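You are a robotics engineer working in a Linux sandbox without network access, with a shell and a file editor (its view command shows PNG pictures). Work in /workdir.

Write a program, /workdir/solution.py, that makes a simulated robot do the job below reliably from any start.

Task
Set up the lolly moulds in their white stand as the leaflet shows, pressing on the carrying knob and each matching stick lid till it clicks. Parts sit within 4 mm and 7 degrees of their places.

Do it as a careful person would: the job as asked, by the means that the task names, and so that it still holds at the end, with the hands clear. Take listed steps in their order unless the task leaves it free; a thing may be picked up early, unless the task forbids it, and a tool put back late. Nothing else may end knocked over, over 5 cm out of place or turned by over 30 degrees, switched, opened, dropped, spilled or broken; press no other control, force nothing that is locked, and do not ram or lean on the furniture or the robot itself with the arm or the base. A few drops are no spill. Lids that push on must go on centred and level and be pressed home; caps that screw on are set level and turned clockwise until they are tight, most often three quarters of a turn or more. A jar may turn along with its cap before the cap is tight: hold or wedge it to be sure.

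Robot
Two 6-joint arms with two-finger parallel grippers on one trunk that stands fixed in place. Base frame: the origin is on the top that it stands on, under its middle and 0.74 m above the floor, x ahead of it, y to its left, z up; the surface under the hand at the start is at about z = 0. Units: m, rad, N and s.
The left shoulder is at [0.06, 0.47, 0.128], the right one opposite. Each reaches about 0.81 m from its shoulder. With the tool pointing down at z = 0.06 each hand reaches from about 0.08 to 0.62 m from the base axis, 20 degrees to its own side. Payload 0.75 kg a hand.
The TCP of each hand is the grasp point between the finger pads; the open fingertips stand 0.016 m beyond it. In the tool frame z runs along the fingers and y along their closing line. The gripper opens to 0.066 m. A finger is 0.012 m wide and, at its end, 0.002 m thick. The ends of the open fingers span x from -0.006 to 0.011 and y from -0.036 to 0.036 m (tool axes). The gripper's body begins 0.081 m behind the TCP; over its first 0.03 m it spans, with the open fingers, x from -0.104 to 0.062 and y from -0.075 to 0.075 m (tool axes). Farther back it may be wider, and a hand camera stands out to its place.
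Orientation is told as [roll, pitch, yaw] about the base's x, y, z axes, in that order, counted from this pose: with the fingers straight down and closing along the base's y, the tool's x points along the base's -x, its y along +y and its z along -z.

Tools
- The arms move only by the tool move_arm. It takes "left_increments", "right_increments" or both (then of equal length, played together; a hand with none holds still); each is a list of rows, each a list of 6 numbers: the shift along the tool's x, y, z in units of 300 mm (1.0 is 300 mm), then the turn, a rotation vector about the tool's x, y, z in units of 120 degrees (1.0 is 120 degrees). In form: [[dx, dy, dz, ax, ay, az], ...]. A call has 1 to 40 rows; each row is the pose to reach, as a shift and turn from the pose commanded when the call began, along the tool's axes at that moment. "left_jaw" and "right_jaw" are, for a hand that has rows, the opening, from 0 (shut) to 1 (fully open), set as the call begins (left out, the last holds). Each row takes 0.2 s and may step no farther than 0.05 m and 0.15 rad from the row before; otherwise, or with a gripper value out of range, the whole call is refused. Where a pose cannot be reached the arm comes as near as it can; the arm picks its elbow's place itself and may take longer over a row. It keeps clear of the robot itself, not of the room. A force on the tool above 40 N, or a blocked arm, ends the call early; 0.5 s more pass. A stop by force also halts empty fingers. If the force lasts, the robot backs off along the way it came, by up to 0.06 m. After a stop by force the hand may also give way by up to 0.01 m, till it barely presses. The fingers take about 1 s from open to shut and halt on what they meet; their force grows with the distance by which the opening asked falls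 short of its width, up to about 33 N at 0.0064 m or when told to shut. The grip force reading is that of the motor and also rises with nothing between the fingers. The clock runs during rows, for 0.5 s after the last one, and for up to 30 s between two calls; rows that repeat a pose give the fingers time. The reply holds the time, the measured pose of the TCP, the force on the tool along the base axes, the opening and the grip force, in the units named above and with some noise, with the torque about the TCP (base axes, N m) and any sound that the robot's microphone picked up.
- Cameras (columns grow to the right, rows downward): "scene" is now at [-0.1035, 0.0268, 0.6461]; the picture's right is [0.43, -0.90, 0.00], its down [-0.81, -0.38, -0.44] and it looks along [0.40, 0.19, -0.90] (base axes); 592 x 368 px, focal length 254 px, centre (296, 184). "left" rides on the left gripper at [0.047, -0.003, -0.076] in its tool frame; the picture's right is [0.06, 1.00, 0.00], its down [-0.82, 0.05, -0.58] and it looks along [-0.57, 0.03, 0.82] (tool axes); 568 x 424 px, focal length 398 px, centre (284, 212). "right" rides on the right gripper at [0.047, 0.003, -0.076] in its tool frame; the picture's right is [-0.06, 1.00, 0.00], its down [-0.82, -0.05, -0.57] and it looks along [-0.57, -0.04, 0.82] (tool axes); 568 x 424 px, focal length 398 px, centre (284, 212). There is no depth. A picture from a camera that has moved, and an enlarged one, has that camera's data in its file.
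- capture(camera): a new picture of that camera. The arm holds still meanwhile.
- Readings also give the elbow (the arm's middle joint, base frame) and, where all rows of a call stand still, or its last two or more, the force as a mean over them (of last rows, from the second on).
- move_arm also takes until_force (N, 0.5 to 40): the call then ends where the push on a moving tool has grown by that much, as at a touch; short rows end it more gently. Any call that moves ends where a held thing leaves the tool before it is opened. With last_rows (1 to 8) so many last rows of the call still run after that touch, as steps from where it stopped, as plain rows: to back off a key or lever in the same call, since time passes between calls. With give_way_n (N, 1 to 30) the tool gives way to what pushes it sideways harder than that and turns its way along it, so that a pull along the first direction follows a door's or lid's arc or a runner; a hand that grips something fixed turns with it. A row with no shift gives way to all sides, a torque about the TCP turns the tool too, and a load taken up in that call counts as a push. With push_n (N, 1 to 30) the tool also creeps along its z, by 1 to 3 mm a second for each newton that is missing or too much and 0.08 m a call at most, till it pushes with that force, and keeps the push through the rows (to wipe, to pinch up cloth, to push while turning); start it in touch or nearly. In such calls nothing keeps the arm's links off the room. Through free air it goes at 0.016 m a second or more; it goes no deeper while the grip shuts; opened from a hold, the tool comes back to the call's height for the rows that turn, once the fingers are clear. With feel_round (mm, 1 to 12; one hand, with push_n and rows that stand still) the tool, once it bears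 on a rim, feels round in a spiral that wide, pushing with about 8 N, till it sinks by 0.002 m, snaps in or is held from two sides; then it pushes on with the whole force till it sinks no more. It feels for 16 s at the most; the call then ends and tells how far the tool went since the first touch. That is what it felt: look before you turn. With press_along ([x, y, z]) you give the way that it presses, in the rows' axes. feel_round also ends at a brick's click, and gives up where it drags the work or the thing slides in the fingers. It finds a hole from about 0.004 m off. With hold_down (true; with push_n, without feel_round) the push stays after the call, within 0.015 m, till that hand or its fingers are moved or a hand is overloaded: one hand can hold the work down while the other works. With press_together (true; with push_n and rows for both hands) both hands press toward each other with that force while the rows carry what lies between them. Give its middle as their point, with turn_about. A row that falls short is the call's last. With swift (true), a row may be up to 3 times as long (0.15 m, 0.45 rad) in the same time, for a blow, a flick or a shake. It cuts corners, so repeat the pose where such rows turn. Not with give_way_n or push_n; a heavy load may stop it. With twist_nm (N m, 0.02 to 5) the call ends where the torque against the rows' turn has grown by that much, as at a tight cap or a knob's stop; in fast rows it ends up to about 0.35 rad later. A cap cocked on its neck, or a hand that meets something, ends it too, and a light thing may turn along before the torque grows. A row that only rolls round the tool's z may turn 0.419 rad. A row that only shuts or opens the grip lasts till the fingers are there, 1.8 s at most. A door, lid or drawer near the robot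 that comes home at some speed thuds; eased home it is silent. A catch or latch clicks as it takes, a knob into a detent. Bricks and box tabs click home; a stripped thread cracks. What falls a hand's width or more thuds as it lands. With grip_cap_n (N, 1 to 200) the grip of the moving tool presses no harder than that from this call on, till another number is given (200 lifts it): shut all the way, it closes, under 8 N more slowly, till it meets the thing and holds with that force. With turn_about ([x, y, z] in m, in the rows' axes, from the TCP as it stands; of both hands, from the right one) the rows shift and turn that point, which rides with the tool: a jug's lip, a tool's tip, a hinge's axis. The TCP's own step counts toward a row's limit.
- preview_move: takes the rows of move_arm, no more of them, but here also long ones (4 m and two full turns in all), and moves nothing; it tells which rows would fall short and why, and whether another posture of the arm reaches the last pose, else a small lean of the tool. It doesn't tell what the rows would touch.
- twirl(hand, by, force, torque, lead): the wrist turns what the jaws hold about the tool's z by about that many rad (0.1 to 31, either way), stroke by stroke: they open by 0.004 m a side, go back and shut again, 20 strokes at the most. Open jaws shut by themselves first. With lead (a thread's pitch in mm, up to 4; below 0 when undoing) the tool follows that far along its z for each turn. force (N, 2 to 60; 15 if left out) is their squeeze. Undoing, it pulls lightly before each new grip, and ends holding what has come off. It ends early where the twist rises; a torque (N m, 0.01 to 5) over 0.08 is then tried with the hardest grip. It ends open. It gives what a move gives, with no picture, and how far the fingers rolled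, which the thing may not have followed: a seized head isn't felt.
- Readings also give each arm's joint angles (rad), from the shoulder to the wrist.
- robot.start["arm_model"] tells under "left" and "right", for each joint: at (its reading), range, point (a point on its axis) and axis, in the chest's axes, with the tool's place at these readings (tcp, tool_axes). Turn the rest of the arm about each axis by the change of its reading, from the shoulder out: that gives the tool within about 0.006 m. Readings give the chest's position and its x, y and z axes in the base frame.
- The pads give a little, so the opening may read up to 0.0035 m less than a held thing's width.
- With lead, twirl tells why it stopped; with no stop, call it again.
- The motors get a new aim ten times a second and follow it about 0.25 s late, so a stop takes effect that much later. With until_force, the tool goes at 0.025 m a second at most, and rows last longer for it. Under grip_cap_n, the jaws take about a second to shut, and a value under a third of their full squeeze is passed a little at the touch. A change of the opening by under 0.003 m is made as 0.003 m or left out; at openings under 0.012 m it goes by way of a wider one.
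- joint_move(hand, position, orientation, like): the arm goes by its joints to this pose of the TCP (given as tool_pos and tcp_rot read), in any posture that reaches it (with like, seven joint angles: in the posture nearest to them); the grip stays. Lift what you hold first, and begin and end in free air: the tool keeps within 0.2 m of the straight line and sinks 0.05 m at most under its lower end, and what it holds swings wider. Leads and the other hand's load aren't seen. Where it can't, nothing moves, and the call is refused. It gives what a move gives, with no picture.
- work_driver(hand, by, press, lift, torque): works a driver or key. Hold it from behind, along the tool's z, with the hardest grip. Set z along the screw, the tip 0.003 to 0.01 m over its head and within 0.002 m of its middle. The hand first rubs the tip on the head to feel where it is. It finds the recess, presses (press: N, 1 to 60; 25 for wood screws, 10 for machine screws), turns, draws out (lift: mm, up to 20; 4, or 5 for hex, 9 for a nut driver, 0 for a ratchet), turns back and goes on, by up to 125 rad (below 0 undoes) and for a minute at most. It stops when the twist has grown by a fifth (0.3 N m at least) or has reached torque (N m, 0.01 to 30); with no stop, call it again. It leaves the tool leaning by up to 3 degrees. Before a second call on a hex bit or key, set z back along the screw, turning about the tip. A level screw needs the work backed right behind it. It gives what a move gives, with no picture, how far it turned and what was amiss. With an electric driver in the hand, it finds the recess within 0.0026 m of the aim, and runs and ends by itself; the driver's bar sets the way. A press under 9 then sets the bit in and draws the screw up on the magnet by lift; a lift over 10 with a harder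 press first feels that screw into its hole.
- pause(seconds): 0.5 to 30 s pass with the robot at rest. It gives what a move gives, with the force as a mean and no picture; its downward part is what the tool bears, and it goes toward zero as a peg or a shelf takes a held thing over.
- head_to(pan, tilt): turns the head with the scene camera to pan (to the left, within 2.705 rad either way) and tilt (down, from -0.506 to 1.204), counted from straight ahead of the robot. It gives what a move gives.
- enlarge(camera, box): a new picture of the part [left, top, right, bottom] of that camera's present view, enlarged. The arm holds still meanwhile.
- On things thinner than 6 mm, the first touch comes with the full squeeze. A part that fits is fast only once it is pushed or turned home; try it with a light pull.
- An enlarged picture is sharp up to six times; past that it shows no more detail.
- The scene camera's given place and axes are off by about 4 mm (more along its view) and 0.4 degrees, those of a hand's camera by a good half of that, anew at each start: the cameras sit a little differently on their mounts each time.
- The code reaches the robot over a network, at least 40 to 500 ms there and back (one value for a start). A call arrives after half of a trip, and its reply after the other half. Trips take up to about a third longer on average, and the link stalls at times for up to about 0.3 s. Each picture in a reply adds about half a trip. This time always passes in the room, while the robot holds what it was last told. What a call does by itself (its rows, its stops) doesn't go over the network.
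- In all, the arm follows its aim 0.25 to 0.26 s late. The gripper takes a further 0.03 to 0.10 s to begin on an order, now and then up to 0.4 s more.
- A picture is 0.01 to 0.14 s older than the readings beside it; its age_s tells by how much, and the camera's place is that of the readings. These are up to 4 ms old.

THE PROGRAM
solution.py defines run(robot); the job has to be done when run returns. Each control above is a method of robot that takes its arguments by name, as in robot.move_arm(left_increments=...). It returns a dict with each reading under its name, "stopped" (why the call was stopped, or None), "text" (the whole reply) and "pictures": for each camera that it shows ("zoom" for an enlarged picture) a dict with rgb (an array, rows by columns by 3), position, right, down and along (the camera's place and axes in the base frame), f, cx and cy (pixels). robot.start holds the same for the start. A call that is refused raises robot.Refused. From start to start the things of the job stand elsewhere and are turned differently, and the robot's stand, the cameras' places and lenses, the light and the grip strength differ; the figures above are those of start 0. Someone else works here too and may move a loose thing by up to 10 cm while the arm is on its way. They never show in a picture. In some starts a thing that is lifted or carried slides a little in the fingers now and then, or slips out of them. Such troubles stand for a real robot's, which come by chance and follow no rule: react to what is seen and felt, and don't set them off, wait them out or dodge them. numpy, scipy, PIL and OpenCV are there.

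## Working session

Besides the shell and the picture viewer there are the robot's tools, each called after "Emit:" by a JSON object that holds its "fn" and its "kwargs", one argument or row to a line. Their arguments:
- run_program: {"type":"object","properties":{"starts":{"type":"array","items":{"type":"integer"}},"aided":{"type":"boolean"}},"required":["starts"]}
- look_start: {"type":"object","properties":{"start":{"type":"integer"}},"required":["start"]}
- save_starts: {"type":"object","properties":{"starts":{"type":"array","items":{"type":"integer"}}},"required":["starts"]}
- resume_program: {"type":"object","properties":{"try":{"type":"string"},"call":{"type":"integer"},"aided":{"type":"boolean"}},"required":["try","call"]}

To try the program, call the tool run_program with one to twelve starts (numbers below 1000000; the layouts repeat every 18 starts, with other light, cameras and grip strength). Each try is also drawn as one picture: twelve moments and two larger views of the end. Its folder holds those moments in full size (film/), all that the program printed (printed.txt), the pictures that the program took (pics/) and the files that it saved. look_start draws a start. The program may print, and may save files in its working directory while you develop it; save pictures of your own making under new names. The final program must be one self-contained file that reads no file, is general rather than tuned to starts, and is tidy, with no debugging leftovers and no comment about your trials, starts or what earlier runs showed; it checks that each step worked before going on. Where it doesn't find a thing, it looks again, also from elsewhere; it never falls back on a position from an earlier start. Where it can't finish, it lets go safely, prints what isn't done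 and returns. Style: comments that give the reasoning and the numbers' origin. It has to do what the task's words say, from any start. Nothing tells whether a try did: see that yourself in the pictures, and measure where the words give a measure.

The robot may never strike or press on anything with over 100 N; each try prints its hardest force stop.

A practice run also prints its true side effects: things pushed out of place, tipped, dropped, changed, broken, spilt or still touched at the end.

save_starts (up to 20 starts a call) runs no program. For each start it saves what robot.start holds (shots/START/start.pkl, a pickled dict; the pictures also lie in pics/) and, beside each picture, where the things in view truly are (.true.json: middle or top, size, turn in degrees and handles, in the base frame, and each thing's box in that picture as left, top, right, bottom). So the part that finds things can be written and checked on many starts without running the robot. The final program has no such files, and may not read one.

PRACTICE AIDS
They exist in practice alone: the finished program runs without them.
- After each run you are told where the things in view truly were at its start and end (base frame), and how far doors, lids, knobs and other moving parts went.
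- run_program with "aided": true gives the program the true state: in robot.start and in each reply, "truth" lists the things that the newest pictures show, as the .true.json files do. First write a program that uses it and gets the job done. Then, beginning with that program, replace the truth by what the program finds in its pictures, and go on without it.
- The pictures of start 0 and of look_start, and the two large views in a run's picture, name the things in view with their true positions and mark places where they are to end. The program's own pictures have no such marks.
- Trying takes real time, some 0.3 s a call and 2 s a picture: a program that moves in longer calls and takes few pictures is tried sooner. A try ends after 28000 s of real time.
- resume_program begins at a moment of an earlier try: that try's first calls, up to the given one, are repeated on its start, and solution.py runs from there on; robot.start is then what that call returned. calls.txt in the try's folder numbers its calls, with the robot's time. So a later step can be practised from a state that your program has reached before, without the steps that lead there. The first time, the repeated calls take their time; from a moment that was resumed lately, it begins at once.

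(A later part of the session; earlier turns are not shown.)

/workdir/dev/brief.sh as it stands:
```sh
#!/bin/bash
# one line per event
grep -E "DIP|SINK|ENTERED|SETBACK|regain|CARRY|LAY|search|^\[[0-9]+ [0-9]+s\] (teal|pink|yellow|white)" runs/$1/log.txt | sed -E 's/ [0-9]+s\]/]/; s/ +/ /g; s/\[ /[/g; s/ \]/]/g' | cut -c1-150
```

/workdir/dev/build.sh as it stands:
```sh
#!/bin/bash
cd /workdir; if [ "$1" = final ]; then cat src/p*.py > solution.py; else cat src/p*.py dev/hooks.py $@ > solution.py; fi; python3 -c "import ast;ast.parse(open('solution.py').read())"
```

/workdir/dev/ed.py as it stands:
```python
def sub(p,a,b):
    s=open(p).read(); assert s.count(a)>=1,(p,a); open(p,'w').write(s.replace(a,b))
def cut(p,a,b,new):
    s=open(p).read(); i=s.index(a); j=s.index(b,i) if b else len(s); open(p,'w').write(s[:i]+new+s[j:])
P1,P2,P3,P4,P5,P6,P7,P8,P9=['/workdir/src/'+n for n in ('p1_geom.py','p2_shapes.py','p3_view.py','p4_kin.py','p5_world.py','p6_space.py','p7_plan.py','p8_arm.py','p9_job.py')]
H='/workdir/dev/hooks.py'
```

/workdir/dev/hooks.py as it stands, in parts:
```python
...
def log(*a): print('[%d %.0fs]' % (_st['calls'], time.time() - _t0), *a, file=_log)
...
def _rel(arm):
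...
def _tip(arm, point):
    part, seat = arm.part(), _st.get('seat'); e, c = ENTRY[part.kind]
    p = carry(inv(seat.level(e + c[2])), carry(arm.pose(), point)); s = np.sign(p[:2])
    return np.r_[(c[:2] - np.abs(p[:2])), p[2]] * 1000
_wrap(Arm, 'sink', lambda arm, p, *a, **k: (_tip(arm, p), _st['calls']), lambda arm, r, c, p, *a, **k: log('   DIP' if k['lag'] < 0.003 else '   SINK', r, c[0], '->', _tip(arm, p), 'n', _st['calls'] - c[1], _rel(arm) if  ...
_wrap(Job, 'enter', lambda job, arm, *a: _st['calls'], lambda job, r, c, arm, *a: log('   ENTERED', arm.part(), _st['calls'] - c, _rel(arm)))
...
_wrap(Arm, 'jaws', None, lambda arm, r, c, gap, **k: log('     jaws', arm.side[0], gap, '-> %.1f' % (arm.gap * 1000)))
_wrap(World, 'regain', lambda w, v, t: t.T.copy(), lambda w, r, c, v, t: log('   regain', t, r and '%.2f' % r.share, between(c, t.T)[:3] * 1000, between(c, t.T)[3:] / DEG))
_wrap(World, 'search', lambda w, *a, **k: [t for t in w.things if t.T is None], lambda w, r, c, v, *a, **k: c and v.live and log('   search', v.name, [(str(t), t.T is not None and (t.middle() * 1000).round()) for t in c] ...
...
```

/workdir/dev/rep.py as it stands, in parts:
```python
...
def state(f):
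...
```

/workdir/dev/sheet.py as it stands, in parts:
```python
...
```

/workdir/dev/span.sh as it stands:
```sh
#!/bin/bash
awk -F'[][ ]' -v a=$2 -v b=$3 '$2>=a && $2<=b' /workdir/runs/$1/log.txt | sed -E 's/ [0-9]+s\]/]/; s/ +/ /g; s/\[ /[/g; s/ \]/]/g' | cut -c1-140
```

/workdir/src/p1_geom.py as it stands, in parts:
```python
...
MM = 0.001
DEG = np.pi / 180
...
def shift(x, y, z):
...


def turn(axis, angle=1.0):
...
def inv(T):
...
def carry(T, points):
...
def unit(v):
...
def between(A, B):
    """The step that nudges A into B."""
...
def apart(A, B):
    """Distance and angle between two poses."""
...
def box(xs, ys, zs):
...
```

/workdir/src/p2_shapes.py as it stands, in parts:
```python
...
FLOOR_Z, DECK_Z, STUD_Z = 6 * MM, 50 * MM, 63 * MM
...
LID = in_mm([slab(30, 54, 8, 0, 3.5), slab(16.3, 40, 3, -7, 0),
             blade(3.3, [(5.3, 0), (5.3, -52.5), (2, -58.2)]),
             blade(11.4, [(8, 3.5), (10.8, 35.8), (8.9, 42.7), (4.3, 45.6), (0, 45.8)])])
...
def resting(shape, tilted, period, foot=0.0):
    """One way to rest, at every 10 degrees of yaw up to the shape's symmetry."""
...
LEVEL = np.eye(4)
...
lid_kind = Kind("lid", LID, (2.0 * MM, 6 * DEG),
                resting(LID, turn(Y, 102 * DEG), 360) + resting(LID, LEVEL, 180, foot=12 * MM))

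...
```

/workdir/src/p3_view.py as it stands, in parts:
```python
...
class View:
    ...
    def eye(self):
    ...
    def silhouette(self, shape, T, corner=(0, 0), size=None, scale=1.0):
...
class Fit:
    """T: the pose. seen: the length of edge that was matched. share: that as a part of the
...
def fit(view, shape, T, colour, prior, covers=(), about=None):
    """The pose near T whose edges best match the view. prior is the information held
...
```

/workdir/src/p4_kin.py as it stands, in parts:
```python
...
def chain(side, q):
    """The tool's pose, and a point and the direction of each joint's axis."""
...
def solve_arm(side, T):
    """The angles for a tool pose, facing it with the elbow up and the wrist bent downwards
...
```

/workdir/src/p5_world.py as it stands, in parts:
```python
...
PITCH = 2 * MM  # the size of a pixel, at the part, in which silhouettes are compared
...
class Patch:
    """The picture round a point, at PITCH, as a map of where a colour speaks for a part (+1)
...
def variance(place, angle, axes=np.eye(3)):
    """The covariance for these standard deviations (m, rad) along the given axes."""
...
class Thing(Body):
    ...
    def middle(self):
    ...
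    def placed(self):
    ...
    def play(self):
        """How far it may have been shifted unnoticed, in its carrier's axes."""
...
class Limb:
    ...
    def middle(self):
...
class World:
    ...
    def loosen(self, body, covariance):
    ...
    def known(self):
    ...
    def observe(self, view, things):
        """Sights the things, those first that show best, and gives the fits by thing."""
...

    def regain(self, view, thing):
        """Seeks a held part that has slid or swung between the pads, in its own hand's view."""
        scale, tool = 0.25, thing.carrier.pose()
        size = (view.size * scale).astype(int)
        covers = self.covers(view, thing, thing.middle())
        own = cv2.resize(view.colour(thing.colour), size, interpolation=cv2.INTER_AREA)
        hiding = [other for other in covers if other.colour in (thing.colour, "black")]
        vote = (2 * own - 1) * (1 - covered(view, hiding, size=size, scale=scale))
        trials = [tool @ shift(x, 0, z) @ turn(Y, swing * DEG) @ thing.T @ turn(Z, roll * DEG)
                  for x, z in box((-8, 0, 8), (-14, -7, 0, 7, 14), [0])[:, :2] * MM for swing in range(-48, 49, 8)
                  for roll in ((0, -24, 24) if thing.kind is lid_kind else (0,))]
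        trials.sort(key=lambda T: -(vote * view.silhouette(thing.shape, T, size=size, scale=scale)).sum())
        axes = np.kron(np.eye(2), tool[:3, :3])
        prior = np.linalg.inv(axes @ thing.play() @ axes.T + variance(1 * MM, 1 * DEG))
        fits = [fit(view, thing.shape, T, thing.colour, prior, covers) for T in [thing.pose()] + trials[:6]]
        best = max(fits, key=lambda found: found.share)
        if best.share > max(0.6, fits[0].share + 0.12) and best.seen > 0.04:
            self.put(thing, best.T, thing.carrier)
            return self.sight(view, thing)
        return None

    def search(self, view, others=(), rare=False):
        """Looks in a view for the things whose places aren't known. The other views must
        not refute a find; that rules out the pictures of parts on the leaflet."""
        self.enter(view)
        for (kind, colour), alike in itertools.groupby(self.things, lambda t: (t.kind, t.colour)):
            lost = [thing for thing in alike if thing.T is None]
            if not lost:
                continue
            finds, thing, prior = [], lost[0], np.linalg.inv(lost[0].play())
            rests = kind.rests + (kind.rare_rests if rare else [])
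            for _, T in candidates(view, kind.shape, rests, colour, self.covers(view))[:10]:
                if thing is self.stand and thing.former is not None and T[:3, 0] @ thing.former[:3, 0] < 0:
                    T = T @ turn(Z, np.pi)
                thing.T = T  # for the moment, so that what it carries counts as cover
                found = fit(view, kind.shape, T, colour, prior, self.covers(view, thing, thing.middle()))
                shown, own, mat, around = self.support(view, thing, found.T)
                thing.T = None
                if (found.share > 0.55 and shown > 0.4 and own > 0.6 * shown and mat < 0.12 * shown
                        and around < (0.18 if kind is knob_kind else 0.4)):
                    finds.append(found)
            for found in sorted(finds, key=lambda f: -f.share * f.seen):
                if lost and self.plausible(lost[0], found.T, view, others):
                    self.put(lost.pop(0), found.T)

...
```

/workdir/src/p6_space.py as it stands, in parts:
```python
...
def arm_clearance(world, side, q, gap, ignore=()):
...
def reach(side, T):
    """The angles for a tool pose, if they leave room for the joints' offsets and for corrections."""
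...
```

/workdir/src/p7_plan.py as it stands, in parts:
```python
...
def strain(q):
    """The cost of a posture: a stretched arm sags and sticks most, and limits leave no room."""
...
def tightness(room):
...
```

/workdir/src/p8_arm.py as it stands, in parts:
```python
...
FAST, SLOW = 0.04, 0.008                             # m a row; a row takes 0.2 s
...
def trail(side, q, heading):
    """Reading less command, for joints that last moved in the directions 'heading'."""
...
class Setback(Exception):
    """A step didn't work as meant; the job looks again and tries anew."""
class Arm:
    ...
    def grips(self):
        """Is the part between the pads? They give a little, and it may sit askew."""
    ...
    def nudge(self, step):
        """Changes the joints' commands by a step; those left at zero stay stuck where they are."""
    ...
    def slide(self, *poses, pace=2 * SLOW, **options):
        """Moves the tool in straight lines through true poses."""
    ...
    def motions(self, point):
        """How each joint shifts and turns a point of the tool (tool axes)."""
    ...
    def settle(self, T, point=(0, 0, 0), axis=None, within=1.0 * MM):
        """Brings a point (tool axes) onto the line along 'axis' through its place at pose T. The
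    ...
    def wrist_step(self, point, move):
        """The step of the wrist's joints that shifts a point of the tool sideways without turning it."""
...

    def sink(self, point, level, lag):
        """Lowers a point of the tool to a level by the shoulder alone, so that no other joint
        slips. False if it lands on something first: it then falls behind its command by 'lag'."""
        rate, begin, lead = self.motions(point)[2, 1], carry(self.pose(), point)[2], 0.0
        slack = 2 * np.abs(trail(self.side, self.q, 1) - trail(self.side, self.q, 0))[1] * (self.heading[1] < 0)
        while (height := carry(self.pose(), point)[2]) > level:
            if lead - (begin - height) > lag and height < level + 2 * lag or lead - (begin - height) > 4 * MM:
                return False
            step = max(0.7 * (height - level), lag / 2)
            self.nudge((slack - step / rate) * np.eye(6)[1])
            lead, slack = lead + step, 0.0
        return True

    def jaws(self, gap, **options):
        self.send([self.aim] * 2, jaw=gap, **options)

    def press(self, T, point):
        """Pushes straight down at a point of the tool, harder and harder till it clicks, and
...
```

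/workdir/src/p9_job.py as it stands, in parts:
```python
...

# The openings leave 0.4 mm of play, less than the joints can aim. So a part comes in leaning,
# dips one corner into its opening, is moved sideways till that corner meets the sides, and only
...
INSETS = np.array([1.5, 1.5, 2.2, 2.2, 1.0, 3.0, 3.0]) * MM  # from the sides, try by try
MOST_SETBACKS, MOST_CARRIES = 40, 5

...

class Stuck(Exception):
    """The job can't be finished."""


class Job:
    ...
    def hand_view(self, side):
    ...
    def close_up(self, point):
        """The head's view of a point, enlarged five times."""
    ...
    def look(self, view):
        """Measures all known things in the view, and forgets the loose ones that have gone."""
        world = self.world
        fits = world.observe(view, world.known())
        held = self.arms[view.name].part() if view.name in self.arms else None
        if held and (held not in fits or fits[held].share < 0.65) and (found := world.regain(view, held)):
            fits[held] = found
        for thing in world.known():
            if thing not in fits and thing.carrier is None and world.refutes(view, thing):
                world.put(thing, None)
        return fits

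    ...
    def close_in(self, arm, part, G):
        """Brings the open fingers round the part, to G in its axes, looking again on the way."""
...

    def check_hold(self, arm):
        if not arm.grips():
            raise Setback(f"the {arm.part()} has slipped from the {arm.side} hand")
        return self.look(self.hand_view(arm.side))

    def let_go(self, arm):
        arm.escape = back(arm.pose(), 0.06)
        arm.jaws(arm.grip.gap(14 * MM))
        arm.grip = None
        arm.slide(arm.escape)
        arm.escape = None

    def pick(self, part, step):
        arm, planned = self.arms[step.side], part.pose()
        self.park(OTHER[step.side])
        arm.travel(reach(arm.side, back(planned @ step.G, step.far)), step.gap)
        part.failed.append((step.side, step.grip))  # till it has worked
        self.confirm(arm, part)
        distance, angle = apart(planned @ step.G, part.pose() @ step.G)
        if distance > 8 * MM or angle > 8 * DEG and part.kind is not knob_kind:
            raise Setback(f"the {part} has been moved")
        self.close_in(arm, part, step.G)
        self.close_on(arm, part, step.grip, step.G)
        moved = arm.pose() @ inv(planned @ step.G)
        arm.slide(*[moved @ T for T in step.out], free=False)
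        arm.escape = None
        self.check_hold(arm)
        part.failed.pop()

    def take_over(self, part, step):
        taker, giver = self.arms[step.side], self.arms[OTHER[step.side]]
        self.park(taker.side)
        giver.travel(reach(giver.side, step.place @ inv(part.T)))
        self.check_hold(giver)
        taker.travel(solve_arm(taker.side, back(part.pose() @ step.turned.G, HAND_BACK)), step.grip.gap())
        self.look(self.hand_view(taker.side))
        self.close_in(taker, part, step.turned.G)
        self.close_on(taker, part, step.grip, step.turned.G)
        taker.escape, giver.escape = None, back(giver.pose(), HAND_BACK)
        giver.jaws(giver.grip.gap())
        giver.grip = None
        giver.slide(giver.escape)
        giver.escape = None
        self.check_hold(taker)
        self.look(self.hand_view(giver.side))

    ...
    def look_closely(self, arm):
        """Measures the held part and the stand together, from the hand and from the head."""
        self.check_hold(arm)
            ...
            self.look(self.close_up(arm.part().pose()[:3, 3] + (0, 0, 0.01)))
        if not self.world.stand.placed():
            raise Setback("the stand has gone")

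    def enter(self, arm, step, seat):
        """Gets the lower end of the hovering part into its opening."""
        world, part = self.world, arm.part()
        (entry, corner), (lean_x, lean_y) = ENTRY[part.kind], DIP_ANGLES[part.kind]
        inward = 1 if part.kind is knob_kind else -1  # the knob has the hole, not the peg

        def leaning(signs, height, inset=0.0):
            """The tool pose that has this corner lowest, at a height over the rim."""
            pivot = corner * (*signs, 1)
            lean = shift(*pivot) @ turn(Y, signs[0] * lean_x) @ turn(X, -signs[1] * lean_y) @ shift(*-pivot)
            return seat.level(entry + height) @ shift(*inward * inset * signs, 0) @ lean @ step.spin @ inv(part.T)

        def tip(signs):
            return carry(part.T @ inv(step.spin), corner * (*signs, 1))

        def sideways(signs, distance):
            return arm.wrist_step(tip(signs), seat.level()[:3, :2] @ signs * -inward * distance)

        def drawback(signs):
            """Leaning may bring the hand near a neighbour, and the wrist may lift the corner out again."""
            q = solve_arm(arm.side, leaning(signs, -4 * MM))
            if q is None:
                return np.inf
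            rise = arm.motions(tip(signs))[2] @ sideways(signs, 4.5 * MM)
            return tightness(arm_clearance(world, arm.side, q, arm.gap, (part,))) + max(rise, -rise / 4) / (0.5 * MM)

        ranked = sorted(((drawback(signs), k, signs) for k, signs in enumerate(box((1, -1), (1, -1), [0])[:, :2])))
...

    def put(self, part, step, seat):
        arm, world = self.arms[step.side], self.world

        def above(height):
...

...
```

```bash
cd /workdir; cat > tmp/e2.py <<'EOF'
import sys; sys.path[:0]=['dev']
from ed import *
cut(P9, "    def enter(self, arm, step, seat):", "    def put(self", '''    def enter(self, arm, step, seat):
        """Gets the lower end of the hovering part into its opening."""
        world, part = self.world, arm.part()
        entry, depth = ENTRY[part.kind].height, min(0.57 * ENTRY[part.kind].height, 7 * MM)
        dips = sorted((Dip(arm, step, seat, signs) for signs in itertools.product((1, -1), repeat=2)), key=Dip.cost)
        dips = [dip for dip in dips if dip.cost() < dips[0].cost() + 2.5] or dips
        for inset, dip in zip(INSETS, itertools.cycle(dips)):
            arm.slide(dip.poised(inset), pace=SLOW)
            self.look_closely(arm)
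            arm.settle(dip.poised(inset), dip.tip(), unit(arm.motions(dip.tip())[:3, 1]), within=0.7 * MM)
            arm.sink(dip.tip(), dip.rim() - dip.room, lag=2 * MM)
            arm.nudge(dip.sideways(inset + 4.5 * MM))
            entered = arm.sink(dip.tip(), dip.rim() - depth, lag=3 * MM)
            if not entered:  # it may be in, but wedged by its lean
                arm.slide(dip.righted(depth + 0.5 * MM), pace=SLOW / 2, free=False)
                entered = arm.sink(dip.tip(middle=True), dip.rim() - 3.5 * MM, lag=4 * MM)
            # The stand gives way to the push, and the part may have swung between the pads.
            world.loosen(world.stand, variance((2 * MM, 2 * MM, 0), (0, 0, 1 * DEG)))
            world.loosen(part, part.play() / 25)
            self.look_closely(arm)
            if entered and seat.height(part) < entry - min(0.1 * entry, 2 * MM):
                return
            arm.slide(dip.pose(11 * MM), pace=SLOW, free=False)
        raise Setback(f"the {part} doesn't find its opening")

''')
cut(P9, "# The openings leave 0.4 mm", "MOST_SETBACKS", '''INSETS = np.array([1.5, 1.5, 2.2, 2.2, 1.0, 3.0]) * MM  # how far from the sides a corner dips in, try by try
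''')
sub(P9, '''class Stuck(Exception):''', '''# height: how far above its seat a part meets the rim (stud, deck, mould). corner: of what goes
# in, in the part's axes. leans: across and along, enough to dip that corner by about 2 mm.
Entry = collections.namedtuple("Entry", "height corner leans")
ENTRY = {knob_kind: Entry(STUD_Z - DECK_Z, np.array([4.5, 4.5, 0]) * MM, (5 * DEG, 5 * DEG)),
         mould_kind: Entry(DECK_Z - FLOOR_Z, np.array([12, 24, 0]) * MM, (6 * DEG, 3 * DEG)),
         lid_kind: Entry(7 * MM, np.array([8, 20, -7]) * MM, (6.5 * DEG, 3 * DEG))}


class Dip:
    """The openings leave less play than the joints can aim to. So a part comes in leaning, dips
    one corner in, moves sideways till that corner meets the sides, and only then goes down."""

    def __init__(self, arm, step, seat, signs):
        self.arm, self.part, self.spin, self.seat = arm, arm.part(), step.spin, seat
        self.height, corner, (across, along) = ENTRY[self.part.kind]
        self.corner, self.room = corner * (*signs, 1), corner[0] * across
        self.lean = shift(*self.corner) @ turn(Y, signs[0] * across) @ turn(X, -signs[1] * along) @ shift(*-self.corner)
        # The way from the middle of the opening to its sides. The knob has the hole, not the peg.
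        self.way = np.array([*signs, 0]) * (-1 if self.part.kind is knob_kind else 1)

    def rim(self):
        return self.seat.level(self.height + self.corner[2])[2, 3]

    def tip(self, middle=False):
        """The corner, or the middle of the part's lower end, in the tool's axes."""
        return carry(self.part.T @ inv(self.spin), self.corner * (Z if middle else 1))

    def pose(self, height, inset=0.0):
        """The tool pose that has the corner at a height over the rim."""
        return self.seat.level(self.height + height) @ shift(*-inset * self.way) @ self.lean @ self.spin @ inv(self.part.T)

    def poised(self, inset):
        """The tool pose from which the shoulder alone, in 6 mm, brings the corner to the rim."""
        q = solve_arm(self.arm.side, self.pose(0, inset))
        if q is None:
            raise Setback(f"the {self.arm.side} arm can't reach")
        q[1] += 6 * MM / self.arm.motions(self.tip())[2, 1]
        return chain(self.arm.side, q)[0]

    def sideways(self, distance):
        return self.arm.wrist_step(self.tip(), self.seat.level()[:3, :3] @ self.way * distance)

    def righted(self, depth):
        """The tool pose that has the part upright at a depth, its corner pushed on a little."""
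        level = self.seat.level(self.height - depth)
        x, y, _ = carry(inv(level) @ self.arm.pose(), self.tip()) - self.corner + 1.5 * MM * self.way
        return level @ shift(x, y, 0) @ self.spin @ inv(self.part.T)

    def cost(self):
        """Leaning may strain the arm or bring it near a neighbour, and a wrist that isn't
        upright may lift the corner out again as it moves it sideways."""
        arm = self.arm
        q = solve_arm(arm.side, self.pose(-4 * MM))
        if q is None or np.abs(q - arm.q).max() > 1:
            return np.inf
        rise = arm.motions(self.tip())[2] @ self.sideways(4.5 * MM)
        return (3 * strain(q) + 5 * (reach(arm.side, self.pose(6 * MM)) is None) + max(rise, -rise / 4) / (0.5 * MM)
                + tightness(arm_clearance(arm.world, arm.side, q, arm.gap, (self.part,))))


class Stuck(Exception):''')
cut(P8, "    def sink(self, point, level, lag):", "    def jaws", '''    def sink(self, point, level, lag):
        """Lowers a point of the tool to a level by the shoulder alone, so that no other joint
        slips. False if it lands on something first: it then falls behind its command by 'lag'."""
        rate, height, behind = self.motions(point)[2, 1], carry(self.pose(), point)[2], None
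        slack = 2 * np.abs(trail(self.side, self.q, 1) - trail(self.side, self.q, 0))[1] * (self.heading[1] < 0)
        while height > level:
            if behind is not None and behind > lag:
                return False
            step = max(0.7 * (height - level), lag / 2)
            self.nudge((slack - step / rate) * np.eye(6)[1])
            before, height, slack = height, carry(self.pose(), point)[2], 0.0
            # What the first step falls short by may just be friction that wasn't taken up yet.
            short = step - (before - height)
            behind = min(short, 0) / 2 if behind is None or short < 0.4 * step else behind + short
        return True

''')
# two-view regain
cut(P5, "    def regain(self, view, thing):", "    def search(", '''    def regain(self, views, thing):
        """Seeks a held part that has slid or swung between the pads, in views from different
        sides, since glare or a finger can mislead in any one. True if it has moved."""
        tool, votes, covers = thing.carrier.pose(), {}, {}
        for view in views:
            self.enter(view)
            covers[view] = self.covers(view, thing, thing.middle())
            patch = Patch(view, thing.colour, thing.middle(), thing.shape.radius + 0.035, covers[view])
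            votes[patch] = 2 * patch.own - patch.open

        def agreement(T):
            return sum((vote * patch.view.silhouette(thing.shape, T, patch.corner, patch.size, patch.scale)).sum()
                       for patch, vote in votes.items())

        def fitted(T):
            fits = []
            for view in views:
                fits.append(fit(view, thing.shape, T, thing.colour, prior + sum(f.info for f in fits), covers[view]))
                T = fits[-1].T
            return np.average([f.share for f in fits], weights=[0.01 + f.seen / max(f.share, 0.1) for f in fits]), T

        trials = [tool @ shift(x, 0, z) @ turn(Y, swing * DEG) @ thing.T @ turn(Z, roll * DEG)
                  for x, z in box((-8, 0, 8), (-14, -7, 0, 7, 14), [0])[:, :2] * MM for swing in range(-48, 49, 8)
                  for roll in ((0, -24, 24) if thing.kind is lid_kind else (0,))]
        axes = np.kron(np.eye(2), tool[:3, :3])
        prior = np.linalg.inv(axes @ thing.play() @ axes.T + variance(1 * MM, 1 * DEG))
        fits = [fitted(T) for T in [thing.pose()] + sorted(trials, key=agreement)[-6:]]
        share, T = max(fits, key=lambda found: found[0])
        if share < max(0.6, fits[0][0] + 0.12):
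            return False
        self.put(thing, T, thing.carrier)
        for view in views:
            self.observe(view, [thing])
        return True

''')
cut(P9, "        held = self.arms[view.name].part()", "        for thing in world.known():\n            if thing not in fits and thing.carrier is None", "")
cut(P9, "    def check_hold(self, arm):", "    def let_go", '''    def check_hold(self, arm, watcher=None):
        """Measures the held part from its own hand and, if there is one, from the watching hand
        or head. True if it has slid far between the pads."""
        part = arm.part()
        if not arm.grips():
            raise Setback(f"the {part} has slipped from the {arm.side} hand")
        views, shares = [], []
        for name in (arm.side, watcher or "scene"):
            if watcher or min(shares, default=0) < 0.65:
                views.append(self.close_up(part.middle()) if name == "scene" else self.hand_view(name))
                shares.append(self.look(views[-1]).get(part, Fit(None)).share)
        return min(shares) < 0.65 and self.world.regain(views, part)

''')
cut(P9, "        self.check_hold(arm)\n        if self.world.stand.placed():", "        if not self.world.stand.placed():\n            raise Setback(\"the stand has gone\")", '''        self.check_hold(arm, "scene")
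''')
sub(P9, '''        self.look(self.hand_view(taker.side))
        self.close_in(taker''', '''        if self.check_hold(giver, taker.side):
            raise Setback(f"the {part} has slid")
        self.close_in(taker''')
sub(P9, '''        self.check_hold(taker)
        self.look(self.hand_view(giver.side))''', '''        self.check_hold(taker, giver.side)''')
sub(P9, '''        self.check_hold(giver)
        taker.travel''', '''        if self.check_hold(giver):
            raise Setback(f"the {part} has slid")
        taker.travel''')
sub(P2, '''resting(LID, turn(Y, 102 * DEG), 360) + resting(LID, LEVEL, 180, foot=12 * MM))''', '''resting(LID, turn(Y, 102 * DEG), 360) + resting(LID, LEVEL, 180, foot=12 * MM),
                resting(LID, turn(X, 115 * DEG), 360))''')
sub(H, "log('   regain', t, r and '%.2f' % r.share,", "log('   regain', t, r,")
sub(H, "'   DIP' if k['lag'] < 0.003 else '   SINK'", "'   DIP' if k['lag'] < 0.0025 else '   SINK' if k['lag'] < 0.0035 else '   RIGHT'")
sub(H, "_rel(arm) if k['lag'] > 0.003 else ''", "_rel(arm) if k['lag'] > 0.0025 else ''")
sub(H, "e, c = ENTRY[part.kind]", "e, c, _ = ENTRY[part.kind]")
EOF
python3 tmp/e2.py; sed -i 's/DIP|SINK|/DIP|SINK|RIGHT|/' dev/brief.sh; dev/build.sh; cat > tmp/t_regain.py <<'EOF'
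import sys; sys.path[:0]=['dev']
from rep import *
import time
for a,b in ((610,612),(626,624)):
  for use_old in (True,False):
    W,v1,part=state(f'runs/017_start2/s{a}.pkl'); W2,v2,_=state(f'runs/017_start2/s{b}.pkl')
    good=state('runs/017_start2/s610.pkl')[2].T.copy(); bad=state('runs/017_start2/s612.pkl')[2].T.copy()
    if a==610: W,part=W2,W2.things[W.things.index(part)]
    part.T=good if use_old else bad
    t=time.time(); r=W.regain([v1,v2],part); print(a,use_old,r,between(good,part.T)*[1000,1000,1000,57,57,57],time.time()-t)
EOF
OMP_NUM_THREADS=1 python3 tmp/t_regain.py
```

```text
610 True False [0. 0. 0. 0. 0. 0.] 0.26549839973449707
610 False False [ 3.16 -0.26 14.89 22.94 18.17 -3.56] 0.2872805595397949
626 True False [0. 0. 0. 0. 0. 0.] 0.2567713260650635
626 False True [  0.97  -0.19  -5.47   0.77 -11.32   0.79] 0.29757022857666016
```

```bash
cd /workdir; cat > tmp/t_regain.py <<'EOF'
import sys; sys.path[:0]=['dev']
from rep import *
import time
rng=np.random.default_rng(0)
def trial(run,a,b):
    W,v1,part=state(f'runs/{run}/s{a:03d}.pkl'); W2,v2,_=state(f'runs/{run}/s{b:03d}.pkl')
    W,part=W2,W2.things[W.things.index(part)]
    W.observe(v2,[part]); good=part.T.copy(); P=W.P.copy(); out=[]
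    for k in range(6):
        d=shift(*rng.normal(0,[4*MM,0,6*MM]))@turn(Y,rng.uniform(-35,35)*DEG)
        part.T=d@good; W.P=P.copy()
        r=W.regain([v1,v2],part); e=between(good,part.T)
        out.append('%s%.0f/%.0f'%('' if r else 'x',np.linalg.norm(e[:3])*1000,np.linalg.norm(e[3:])/DEG))
    print(run,a,b,part,*out)
import re
for run in ('017_start2','017_start7'):
    L=[l for l in open(f'runs/{run}/log.txt') if re.search(r'look|\] (teal|pink|yellow|white)',l)]
    for i,l in enumerate(L):
        if re.search(r' (ta|pu)[LR]\(',l) and int(l[1:].split()[0])<900:
            ns=[int(x[1:].split()[0]) for x in L[i+1:i+5] if 'look' in x]
            if ' ta' in l: trial(run,ns[0],ns[1])
            elif i%2: 
                sc=[int(x[1:].split()[0]) for x in L[i+1:i+5] if 'look scene' in x]
                if sc: trial(run,sc[0]-1,sc[0])
EOF
OMP_NUM_THREADS=1 python3 tmp/t_regain.py
```

```text
017_start2 37 39 white knob 2/0 2/1 2/0 2/0 x5/5 x6/10
017_start2 50 51 white knob 0/1 x12/8 x24/13 x22/10 x28/11 0/1
017_start2 60 61 white knob x27/18 0/1 0/0 x6/6 0/0 0/0
017_start2 69 70 white knob 0/0 x3/0 0/0 0/0 0/0 0/0
017_start2 154 155 pink mould x27/19 x6/3 x27/16 0/0 x42/30 0/0
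017_start2 539 541 pink lid x8/18 x6/6 1/0 1/0 1/0 x13/32
017_start2 610 612 yellow lid 15/31 x11/16 15/31 15/31 x10/16 15/31
017_start2 624 626 yellow lid 20/36 20/37 20/36 20/36 20/36 20/36
017_start2 637 639 yellow lid 0/1 x5/12 0/1 0/1 0/1 0/1
017_start2 694 696 teal lid 2/5 1/4 1/4 1/4 1/4 2/4
017_start2 771 773 teal lid x8/30 0/0 x2/26 0/0 x5/10 x7/7
017_start2 787 789 teal lid 1/0 1/1 x7/0 1/0 x4/5 1/0
017_start2 871 873 yellow lid 1/10 2/13 x6/5 1/9 x7/18 x5/16
017_start2 885 887 yellow lid x7/5 x13/14 0/0 x7/1 0/0 0/0
017_start7 37 39 white knob x9/8 x13/7 x8/6 0/1 x6/6 0/1
017_start7 53 54 white knob 0/1 0/1 0/1 0/1 0/1 0/1
017_start7 88 89 pink mould 0/0 0/0 1/0 1/0 x11/6 1/0
017_start7 275 276 yellow mould 3/2 x28/19 x3/3 x19/9 x9/6 3/2
017_start7 352 353 pink mould x26/21 x37/24 x39/24 x11/9 x7/8 0/0
017_start7 388 390 pink lid x4/7 0/0 1/0 x9/7 x13/5 1/0
017_start7 403 404 pink lid 1/1 x3/8 x10/24 1/1 x13/33 x8/1
017_start7 459 461 yellow lid 0/2 0/2 0/2 x14/12 x8/17 x5/1
017_start7 475 476 yellow lid x11/13 0/1 x9/28 0/1 x11/16 0/1
017_start7 589 591 teal lid x9/30 0/0 x2/15 x5/8 0/0 x8/26
017_start7 605 606 teal lid x6/2 x1/1 x2/16 x7/11 0/0 x5/9
017_start7 656 658 teal lid 3/3 x4/17 x6/11 x7/18 4/1 4/2
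017_start7 671 673 teal lid x5/18 x1/7 0/0 0/0 0/0 0/0
017_start7 686 687 teal lid x6/9 x4/6 0/0 x7/20 x17/18 0/0
017_start7 903 904 teal lid x4/1 x15/25 x1/5 1/1 x10/21 x7/7
```

```bash
cd /workdir; cat > tmp/e3.py <<'EOF'
import sys; sys.path[:0]=['dev']
from ed import *
cut(P5, "        def agreement(T):", "    def search(", '''        def agreement(T):
            """The area (m2) of the silhouettes that has the part's colour, less that which hasn't."""
            return sum((vote * patch.view.silhouette(thing.shape, T, patch.corner, patch.size, patch.scale)).sum()
                       for patch, vote in votes.items()) * PITCH ** 2

        def fitted(T):
            fits = []
            for view in views:
                fits.append(fit(view, thing.shape, T, thing.colour, prior + sum(f.info for f in fits), covers[view]))
                T = fits[-1].T
            share = np.average([f.share for f in fits], weights=[0.01 + f.seen / max(f.share, 0.1) for f in fits])
            return share + agreement(T) / area, share, T

        trials = [tool @ shift(x, 0, z) @ turn(Y, swing * DEG) @ thing.T @ turn(Z, roll * DEG)
                  for x, z in box((-8, 0, 8), (-14, -7, 0, 7, 14), [0])[:, :2] * MM for swing in range(-48, 49, 8)
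                  for roll in ((0, -24, 24) if thing.kind is lid_kind else (0,))]
        trials.sort(key=agreement)
        area, axes = max(agreement(trials[-1]), (15 * MM) ** 2), np.kron(np.eye(2), tool[:3, :3])
        prior = np.linalg.inv(axes @ thing.play() @ axes.T + variance(1 * MM, 1 * DEG))
        present, *fits = [fitted(T) for T in [thing.pose()] + trials[-6:]]
        score, share, T = max(fits, key=lambda found: found[0])
        _, share, T = present if score < present[0] + 0.1 else (score, share, T)
        distance, angle = apart(T, thing.pose())
        if share < 0.55 or distance < 3 * MM and angle < 5 * DEG:
            return False
        self.put(thing, T, thing.carrier)
        for view in views:
            self.observe(view, [thing])
        return True

''')
EOF
python3 tmp/e3.py; OMP_NUM_THREADS=1 python3 tmp/t_regain.py | cut -c10-
```

```text
2 37 39 white knob 2/0 2/0 2/0 2/0 2/0 2/0
2 50 51 white knob 0/0 0/2 1/1 1/0 1/1 1/1
2 60 61 white knob 0/1 0/0 0/0 0/1 0/1 1/0
2 69 70 white knob 0/0 x3/0 0/0 0/0 0/0 0/0
2 154 155 pink mould 0/0 0/0 0/0 0/0 1/0 1/0
2 539 541 pink lid 1/1 1/0 1/0 1/0 1/0 1/0
2 610 612 yellow lid 15/31 15/31 15/31 15/31 15/30 15/31
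2 624 626 yellow lid 20/36 20/37 20/36 20/36 20/36 20/36
2 637 639 yellow lid 0/1 0/1 0/1 0/1 0/0 0/0
2 694 696 teal lid 2/5 1/4 1/4 1/4 1/4 2/4
2 771 773 teal lid 0/0 0/0 0/0 0/0 0/0 0/0
2 787 789 teal lid 1/0 1/1 1/0 1/0 1/0 1/0
2 871 873 yellow lid 1/10 2/13 6/17 1/12 1/2 1/8
2 885 887 yellow lid 0/0 0/0 0/0 0/0 0/0 0/0
7 37 39 white knob 0/2 0/1 0/1 0/1 0/1 0/0
7 53 54 white knob 0/1 0/1 0/1 0/1 0/1 0/1
7 88 89 pink mould 0/0 0/0 1/0 1/0 1/0 1/0
7 275 276 yellow mould 3/2 3/2 3/2 3/2 3/2 3/2
7 352 353 pink mould 0/0 0/0 0/0 0/0 1/0 1/0
7 388 390 pink lid 0/0 1/0 1/0 1/0 1/0 1/0
7 403 404 pink lid 1/1 1/1 1/1 1/1 1/1 1/1
7 459 461 yellow lid 0/2 0/2 0/2 0/2 0/2 0/2
7 475 476 yellow lid 0/1 0/1 0/1 0/1 0/1 0/1
7 589 591 teal lid 0/0 0/0 0/0 0/0 0/0 0/0
7 605 606 teal lid 0/0 x1/1 0/0 0/0 0/0 0/0
7 656 658 teal lid 3/1 4/2 5/1 5/2 5/2 5/2
7 671 673 teal lid 0/0 0/0 0/0 0/0 0/0 0/0
7 686 687 teal lid 0/0 0/0 0/0 0/0 0/0 0/0
7 903 904 teal lid 1/1 0/1 x1/5 0/1 0/1 0/1
```

```bash
cd /workdir; dev/build.sh
```

```text
(no output)
```

Emit:
{"fn": "run_program", "kwargs": {
  "starts": [7,9]
}}

```text
start 7: the program ran to its end; ended at 1221 s after 739 calls; force stops 0; side effects: none; picture: runs/018_start7/film.png
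truly, at the start (base frame, m): lolly stand middle [0.353, 0.22, 0.032], turned -90.0 degrees; pink lolly mould middle [0.208, 0.301, 0.043], turned -91.0 degrees; yellow lolly mould middle [0.192, 0.239, 0.043], turned -123.0 degrees; teal lolly mould middle [0.352, 0.535, 0.043], turned -75.0 degrees; teal lolly mould middle [0.349, 0.364, 0.043], turned -174.0 degrees; yellow lolly mould middle [0.421, 0.44, 0.043], turned -59.0 degrees; pink lolly mould middle [0.204, 0.417, 0.043], turned -107.0 degrees; pink stick lid middle [0.419, -0.117, 0.017], turned 41.0 degrees; yellow stick lid middle [0.485, 0.202, 0.017], turned -70.0 degrees; teal stick lid middle [0.166, -0.059, 0.017], turned 9.0 degrees; teal stick lid middle [0.273, 0.1, 0.017], turned 109.0 degrees; yellow stick lid middle [0.419, -0.044, 0.017], turned -157.0 degrees; pink stick lid middle [0.189, 0.148, 0.017], turned -127.0 degrees; carrying knob middle [0.236, -0.074, 0.013], turned -70.0 degrees; press base middle [0.353, -0.5, 0.02], turned -90.0 degrees; guide post middle [0.413, -0.302, 0.099], turned -90.0 degrees
truly, at the end (base frame, m): lolly stand middle [0.352, 0.22, 0.032], turned -88.0 degrees; pink lolly mould middle [0.396, 0.172, 0.049], turned -88.0 degrees; yellow lolly mould middle [0.395, 0.222, 0.049], turned -88.0 degrees; teal lolly mould middle [0.311, 0.168, 0.049], turned 92.0 degrees; teal lolly mould middle [0.392, 0.272, 0.049], turned 92.0 degrees; yellow lolly mould middle [0.308, 0.219, 0.049], turned 92.0 degrees; pink lolly mould middle [0.307, 0.267, 0.049], turned 93.0 degrees; pink stick lid middle [0.396, 0.172, 0.085], turned 93.0 degrees; yellow stick lid middle [0.308, 0.219, 0.085], turned -87.0 degrees; teal stick lid middle [0.392, 0.272,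 0.085], turned 93.0 degrees; teal stick lid middle [0.311, 0.168, 0.085], turned 93.0 degrees; yellow stick lid middle [0.395, 0.222, 0.085], turned 92.0 degrees; pink stick lid middle [0.307, 0.267, 0.085], turned -86.0 degrees; carrying knob middle [0.352, 0.22, 0.102], turned 87.0 degrees; guide post middle [0.413, -0.302, 0.099], turned -90.0 degrees; press base middle [0.353, -0.5, 0.02], turned -90.0 degrees

start 9: the program ran to its end; ended at 1321 s after 971 calls; force stops 0; side effects: none; picture: runs/018_start9/film.png
truly, at the start (base frame, m): lolly stand middle [0.37, -0.017, 0.032], turned -173.0 degrees; pink lolly mould middle [0.073, 0.247, 0.043], turned -139.0 degrees; yellow lolly mould middle [0.057, 0.324, 0.043], turned 93.0 degrees; teal lolly mould middle [0.325, 0.125, 0.043], turned -107.0 degrees; teal lolly mould middle [0.158, 0.288, 0.043], turned -106.0 degrees; yellow lolly mould middle [0.432, 0.157, 0.043], turned -33.0 degrees; pink lolly mould middle [0.22, 0.026, 0.043], turned 21.0 degrees; pink stick lid middle [0.204, -0.283, 0.017], turned -27.0 degrees; yellow stick lid middle [0.116, -0.111, 0.017], turned 53.0 degrees; teal stick lid middle [0.105, 0.121, 0.017], turned 170.0 degrees; teal stick lid middle [0.32, -0.211, 0.015], turned 88.0 degrees; yellow stick lid middle [0.161, 0.022, 0.017], turned -14.0 degrees; pink stick lid middle [0.372, -0.294, 0.017], turned -50.0 degrees; carrying knob middle [0.274, -0.288, 0.013], turned 47.0 degrees; drying holder middle [0.289, -0.164, 0.035], turned -88.0 degrees; lolly set leaflet middle [0.583, 0.041, 0.133], turned -91.0 degrees
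truly, at the end (base frame, m): lolly stand middle [0.345, 0.016, 0.032], turned 173.0 degrees; pink lolly mould middle [0.399, 0.052, 0.049], turned -6.0 degrees; yellow lolly mould middle [0.35, 0.058, 0.049], turned 174.0 degrees; teal lolly mould middle [0.301, 0.065, 0.049], turned 173.0 degrees; teal lolly mould middle [0.39, -0.033, 0.049], turned -7.0 degrees; yellow lolly mould middle [0.339, -0.027, 0.049], turned 173.0 degrees; pink lolly mould middle [0.289, -0.022, 0.049], turned 173.0 degrees; pink stick lid middle [0.399, 0.052, 0.085], turned -6.0 degrees; yellow stick lid middle [0.35, 0.058, 0.085], turned -6.0 degrees; teal stick lid middle [0.39, -0.033, 0.085], turned 173.0 degrees; teal stick lid middle [0.301, 0.065, 0.085], turned 174.0 degrees; yellow stick lid middle [0.339, -0.027, 0.085], turned 172.0 degrees; pink stick lid middle [0.289, -0.022, 0.085], turned 173.0 degrees; carrying knob middle [0.345, 0.016, 0.102], turned 130.0 degrees; guide post middle [0.363, -0.438, 0.099], turned -90.0 degrees; guide post middle [0.363, -0.502, 0.099], turned -90.0 degrees
```

```bash
cd /workdir; cat > dev/summ.py <<'EOF'
import sys,re
for run in sys.argv[1:]:
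    out=[];cur=''
    for l in open(f'/workdir/runs/{run}/log.txt'):
        m=re.match(r'\[(\d+) \d+s\] +(.*)',l)
        if not m:
            out.append('\n'+l.rstrip()); continue
        n,t=m.groups()
        if re.match(r'(teal|pink|yellow|white) \w+ (pi|ta|pu)',t):
            w=t.split()
            if w[2].startswith('pi'): out.append(f'\n{n} {w[0][0]}{w[1][0].upper()}')
            out.append(' '+w[2][:3]+(w[4] if w[2].startswith('pu') and int(w[4][1:])>5 else ''))
        elif t.startswith('DIP'): out.append(' .' if 'True' in t else ' ,')
        elif t.startswith('SINK'): out.append('S' if 'True' in t else 's')
        elif t.startswith('RIGHT'): out.append('R' if 'True' in t else 'r')
        elif t.startswith('ENTERED'): out.append(' in')
        elif 'CLICK' in t: out.append(' click%.0f'%float(re.search(r'F \[[^\]]*?(-?[\d.]+) *\]',t).group(1)))
        elif t.startswith('SETBACK'): out.append(f' !{n}:'+t[12:].strip()+'!')
        elif t.startswith('regain') and 'True' in t: out.append(f' regain{n}'+re.sub(r' +',' ',t[t.index('True')+4:]).strip())
        elif t.startswith(('CARRY','LAY','CHECK')): out.append(f'\n{n} '+re.sub(r' +',' ',t).strip())
        elif t.startswith('search'): out.append(f' search{n}'+re.sub(r"[ ']|array|\.",'',t[6:]).strip())
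        elif 'LOST' in t: out.append(f' lost{n}:'+','.join(re.findall(r'(\w+ \w+) LOST',t)))
        elif t.startswith('reply') and not t.startswith('reply None'): out.append(f' STOP{n}:'+t[6:70])
        elif t.startswith('reply') and 'snap' not in t: out.append(f' heard{n}:'+t[t.index('{'):][:60])
        elif t.startswith('survey') and '[]' not in t: out.append(t[:60])
    print('==',run,''.join(out)[:2600])
EOF
python3 dev/summ.py 018_start7 018_start9
```

```text
== 018_start7 
25 wK piR taL puL .S in click21
80 pM piL puL regain94[-2.3 1.7 1.8] [-1.1 -1.3 0.4] .S in
121 yM piL puL .S in regain150[ 6.5 -5.5 -5.5] [ 2.9 1.2 -1. ] !150:yellow mould is stuck in its slot! puL .S in regain177[ 8.4 -3.7 -6.4] [ 1.8 2.1 -0. ] !177:yellow mould is stuck in its slot! puL .S in
209 tM piL puL .S in
246 tM piL puL .S in
286 yM piL puL regain300[ 0.3 0.3 -0.6] [-0.3 0.1 -0.3] regain304[-2.3 0.1 3.8] [ 0.1 -0.4 -0.1] .S in regain317[ 6.9 -0.6 -2.8] [-0. 3.9 -1.7]
324 pM piL puL .sR in
364 pL piR taL puL .S in click21
416 yL piR !425:yellow lid has slipped from the right hand! search431scene[(yellowlid,([391,-82,28]))]
431 yL piR taL puL .S in click14
482 tL piR taL puL .sR in click14
541 tL piL taR taL puL .S in click16
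618 yL piL taR taL puL .S in click20
688 pL piR taL puL .S in click18
== 018_start9 
25 wK piR taL puLa14 .S in click16
81 tM piL taR puRa32 .sR in
140 yM piL puLa16 lost161:white stand regain162[-43.6 -2.1 -43.5] [ 0.6 -52.2 2.1] !162:stand has gone! search169scene[(whitestand,([347,12,34]))]
169 LAY yellow mould search177scene[(yellowmould,([247,268,25]))]
177 yM piL taR puR regain210[-2.1 -0.3 3. ] [ 0.1 -0.6 -0.1] .S in
235 pM piR puR .S in
275 pM piL puLa14 .S in
316 yM piL puLa45 .sr .sR in
380 tM piL puL .sR in
423 tL piL taR puRa15 .sR in click17
489 yL piL taR puR .S in click21
544 pL piR taL puLa15 ,sr ,sr ,sr ,sr .sr .S in click18
711 pL piR taL puL ,sr .S in click19
800 yL piR taL puL ,sR in click17
866 tL piR taL puL .sr .sr .S in click22
```

```bash
cd /workdir; dev/span.sh 018_start7 132 151; echo; dev/span.sh 018_start9 148 163
```

```text
[132] mv l len 73 err [-0.6 -1.2 -3.9] 0.3deg F [0.8 -0.4 2.3]
[133] look left 4 S yellow mould: 0.91 [-0.3 0.2 0.3][-0.1 -0.1 -0.1]
[134] look scene 7 S yellow mould: 0.57 [0.6 -0.1 -0.5][0.1 0.7 0.3]
[134] regain yellow mould False [0. 0. 0.] [0. 0. 0.]
[135] mv l len 4 err [1. 0.2 -3.7] 0.8deg F [5.6 -4.6 0.3]
[136] mv l len 4 err [0.2 -0.2 -0.6] 0.2deg F [6.1 -5. 0.1]
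[137] mv l len 14 err [-0.3 0. 1.6] 0.4deg F [4.4 -4.1 -0.6]
[138] look left 4 S yellow mould: 0.79 [-0.3 0.1 -0.1][-0.1 -0.3 -0.1]
[139] look scene 7 S yellow mould: 0.59 [0.4 0. -0.4][0. 0.3 0.]
[139] regain yellow mould False [0. 0. 0.] [0. 0. 0.]
[142] DIP True [2. 0.6 8.1] -> [-0.1 1.5 -2.7] n 3 F [-2. 0.7 -0.1]
[145] SINK True [-3.4 -1.9 -3.8] -> [-3.5 -2.5 -7.2] n 2 at [3.7 -2.4 38.9] tilt [2.6 4.8] yaw -0.3 F [-4.5 1.1 1.1]
[146] look left 3 S yellow mould: 0.83 [-1.6 -0. -0.6][-0.1 -1.2 0.5]
[147] look scene 7 S yellow mould: 0.56 [0.7 -0.4 -0.1][0.3 0.7 1.2]
[147] regain yellow mould False [0. 0. 0.] [0. 0. 0.]
[147] ENTERED yellow mould 11 at [3.1 -3.1 39.9] tilt [2. 5.] yaw -2.0
[148] mv l len 40 err [3. 1.1 1.6] 0.4deg F [2.7 0. 3.1]
[149] look left 2 yellow mould: 1.00 [2.7 -0.1 -0.5][-0.1 0.2 -0.1]
[150] look scene 7 S yellow mould: 0.58 [4.5 -0.6 -0.3][0.5 3.5 0.5]
[150] regain yellow mould True [6.5 -5.5 -5.5] [2.9 1.2 -1.]
[150] SETBACK the yellow mould is stuck in its slot
[151] jaws l 0 -> 22.4

[148] mv l len 29 err [-0.3 -0.2 -0.3] 0.4deg F [0.7 -1.1 2.7]
[149] jaws l 0 -> 22.8
[150] mv l len 69 err [1.4 1.6 -1.1] 0.1deg F [0.1 0.3 -4.1]
[151] look left 2 S yellow mould: 0.80 [-1.3 -0.3 0.2][0.3 -0.5 0.1]
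[151] yellow mould puL(z75 w24 a16 c4.0) [430. 151. 110.]
[152] mv l len 177 err [-1. -0. -0.] 0.3deg F [0.9 -1.6 2.9]
[153] look left 5 S yellow mould: 0.93 [0.7 -0.2 0.3][0.1 0.6 0.3]
[154] mv l len 91 err [-4.8 -6.4 5.9] 1.7deg F [-1. -0.8 1.9]
[155] look left 2 yellow mould: 0.45 [1.1 -0. -1.][0.1 0.2 -0.1]
[156] look scene 0 yellow mould: unseen
[156] regain yellow mould False [0. 0. 0.] [0. 0. 0.]
[157] mv l len 13 err [-0.2 1.9 -2.8] 0.7deg F [7.9 -14. 2.7]
[158] mv l len 3 err [6. 2.5 2.1] 0.8deg F [10.2 -15.6 3.4]
[159] mv l len 7 err [0.5 2. 0.9] 0.5deg F [-1.1 2.9 -1.5]
[160] mv l len 15 err [3.6 2.1 -3.5] 0.7deg F [10.3 -13.4 1.8]
[161] look left 0 white stand LOST; yellow mould: unseen
[162] look scene 0 yellow mould: unseen
[162] regain yellow mould True [-43.6 -2.1 -43.5] [0.6 -52.2 2.1]
[162] SETBACK the stand has gone
[163] jaws l 0 -> 22.2
```

```bash
cd /workdir; python3 dev/sheet.py 3 0.72 runs/018_start7/o139_scene.jpg runs/018_start7/o149_left.jpg runs/018_start7/o150_scene.jpg runs/018_start9/o153_left.jpg runs/018_start9/o155_left.jpg runs/018_start9/o156_scene.jpg
```

```text
(no output)
```

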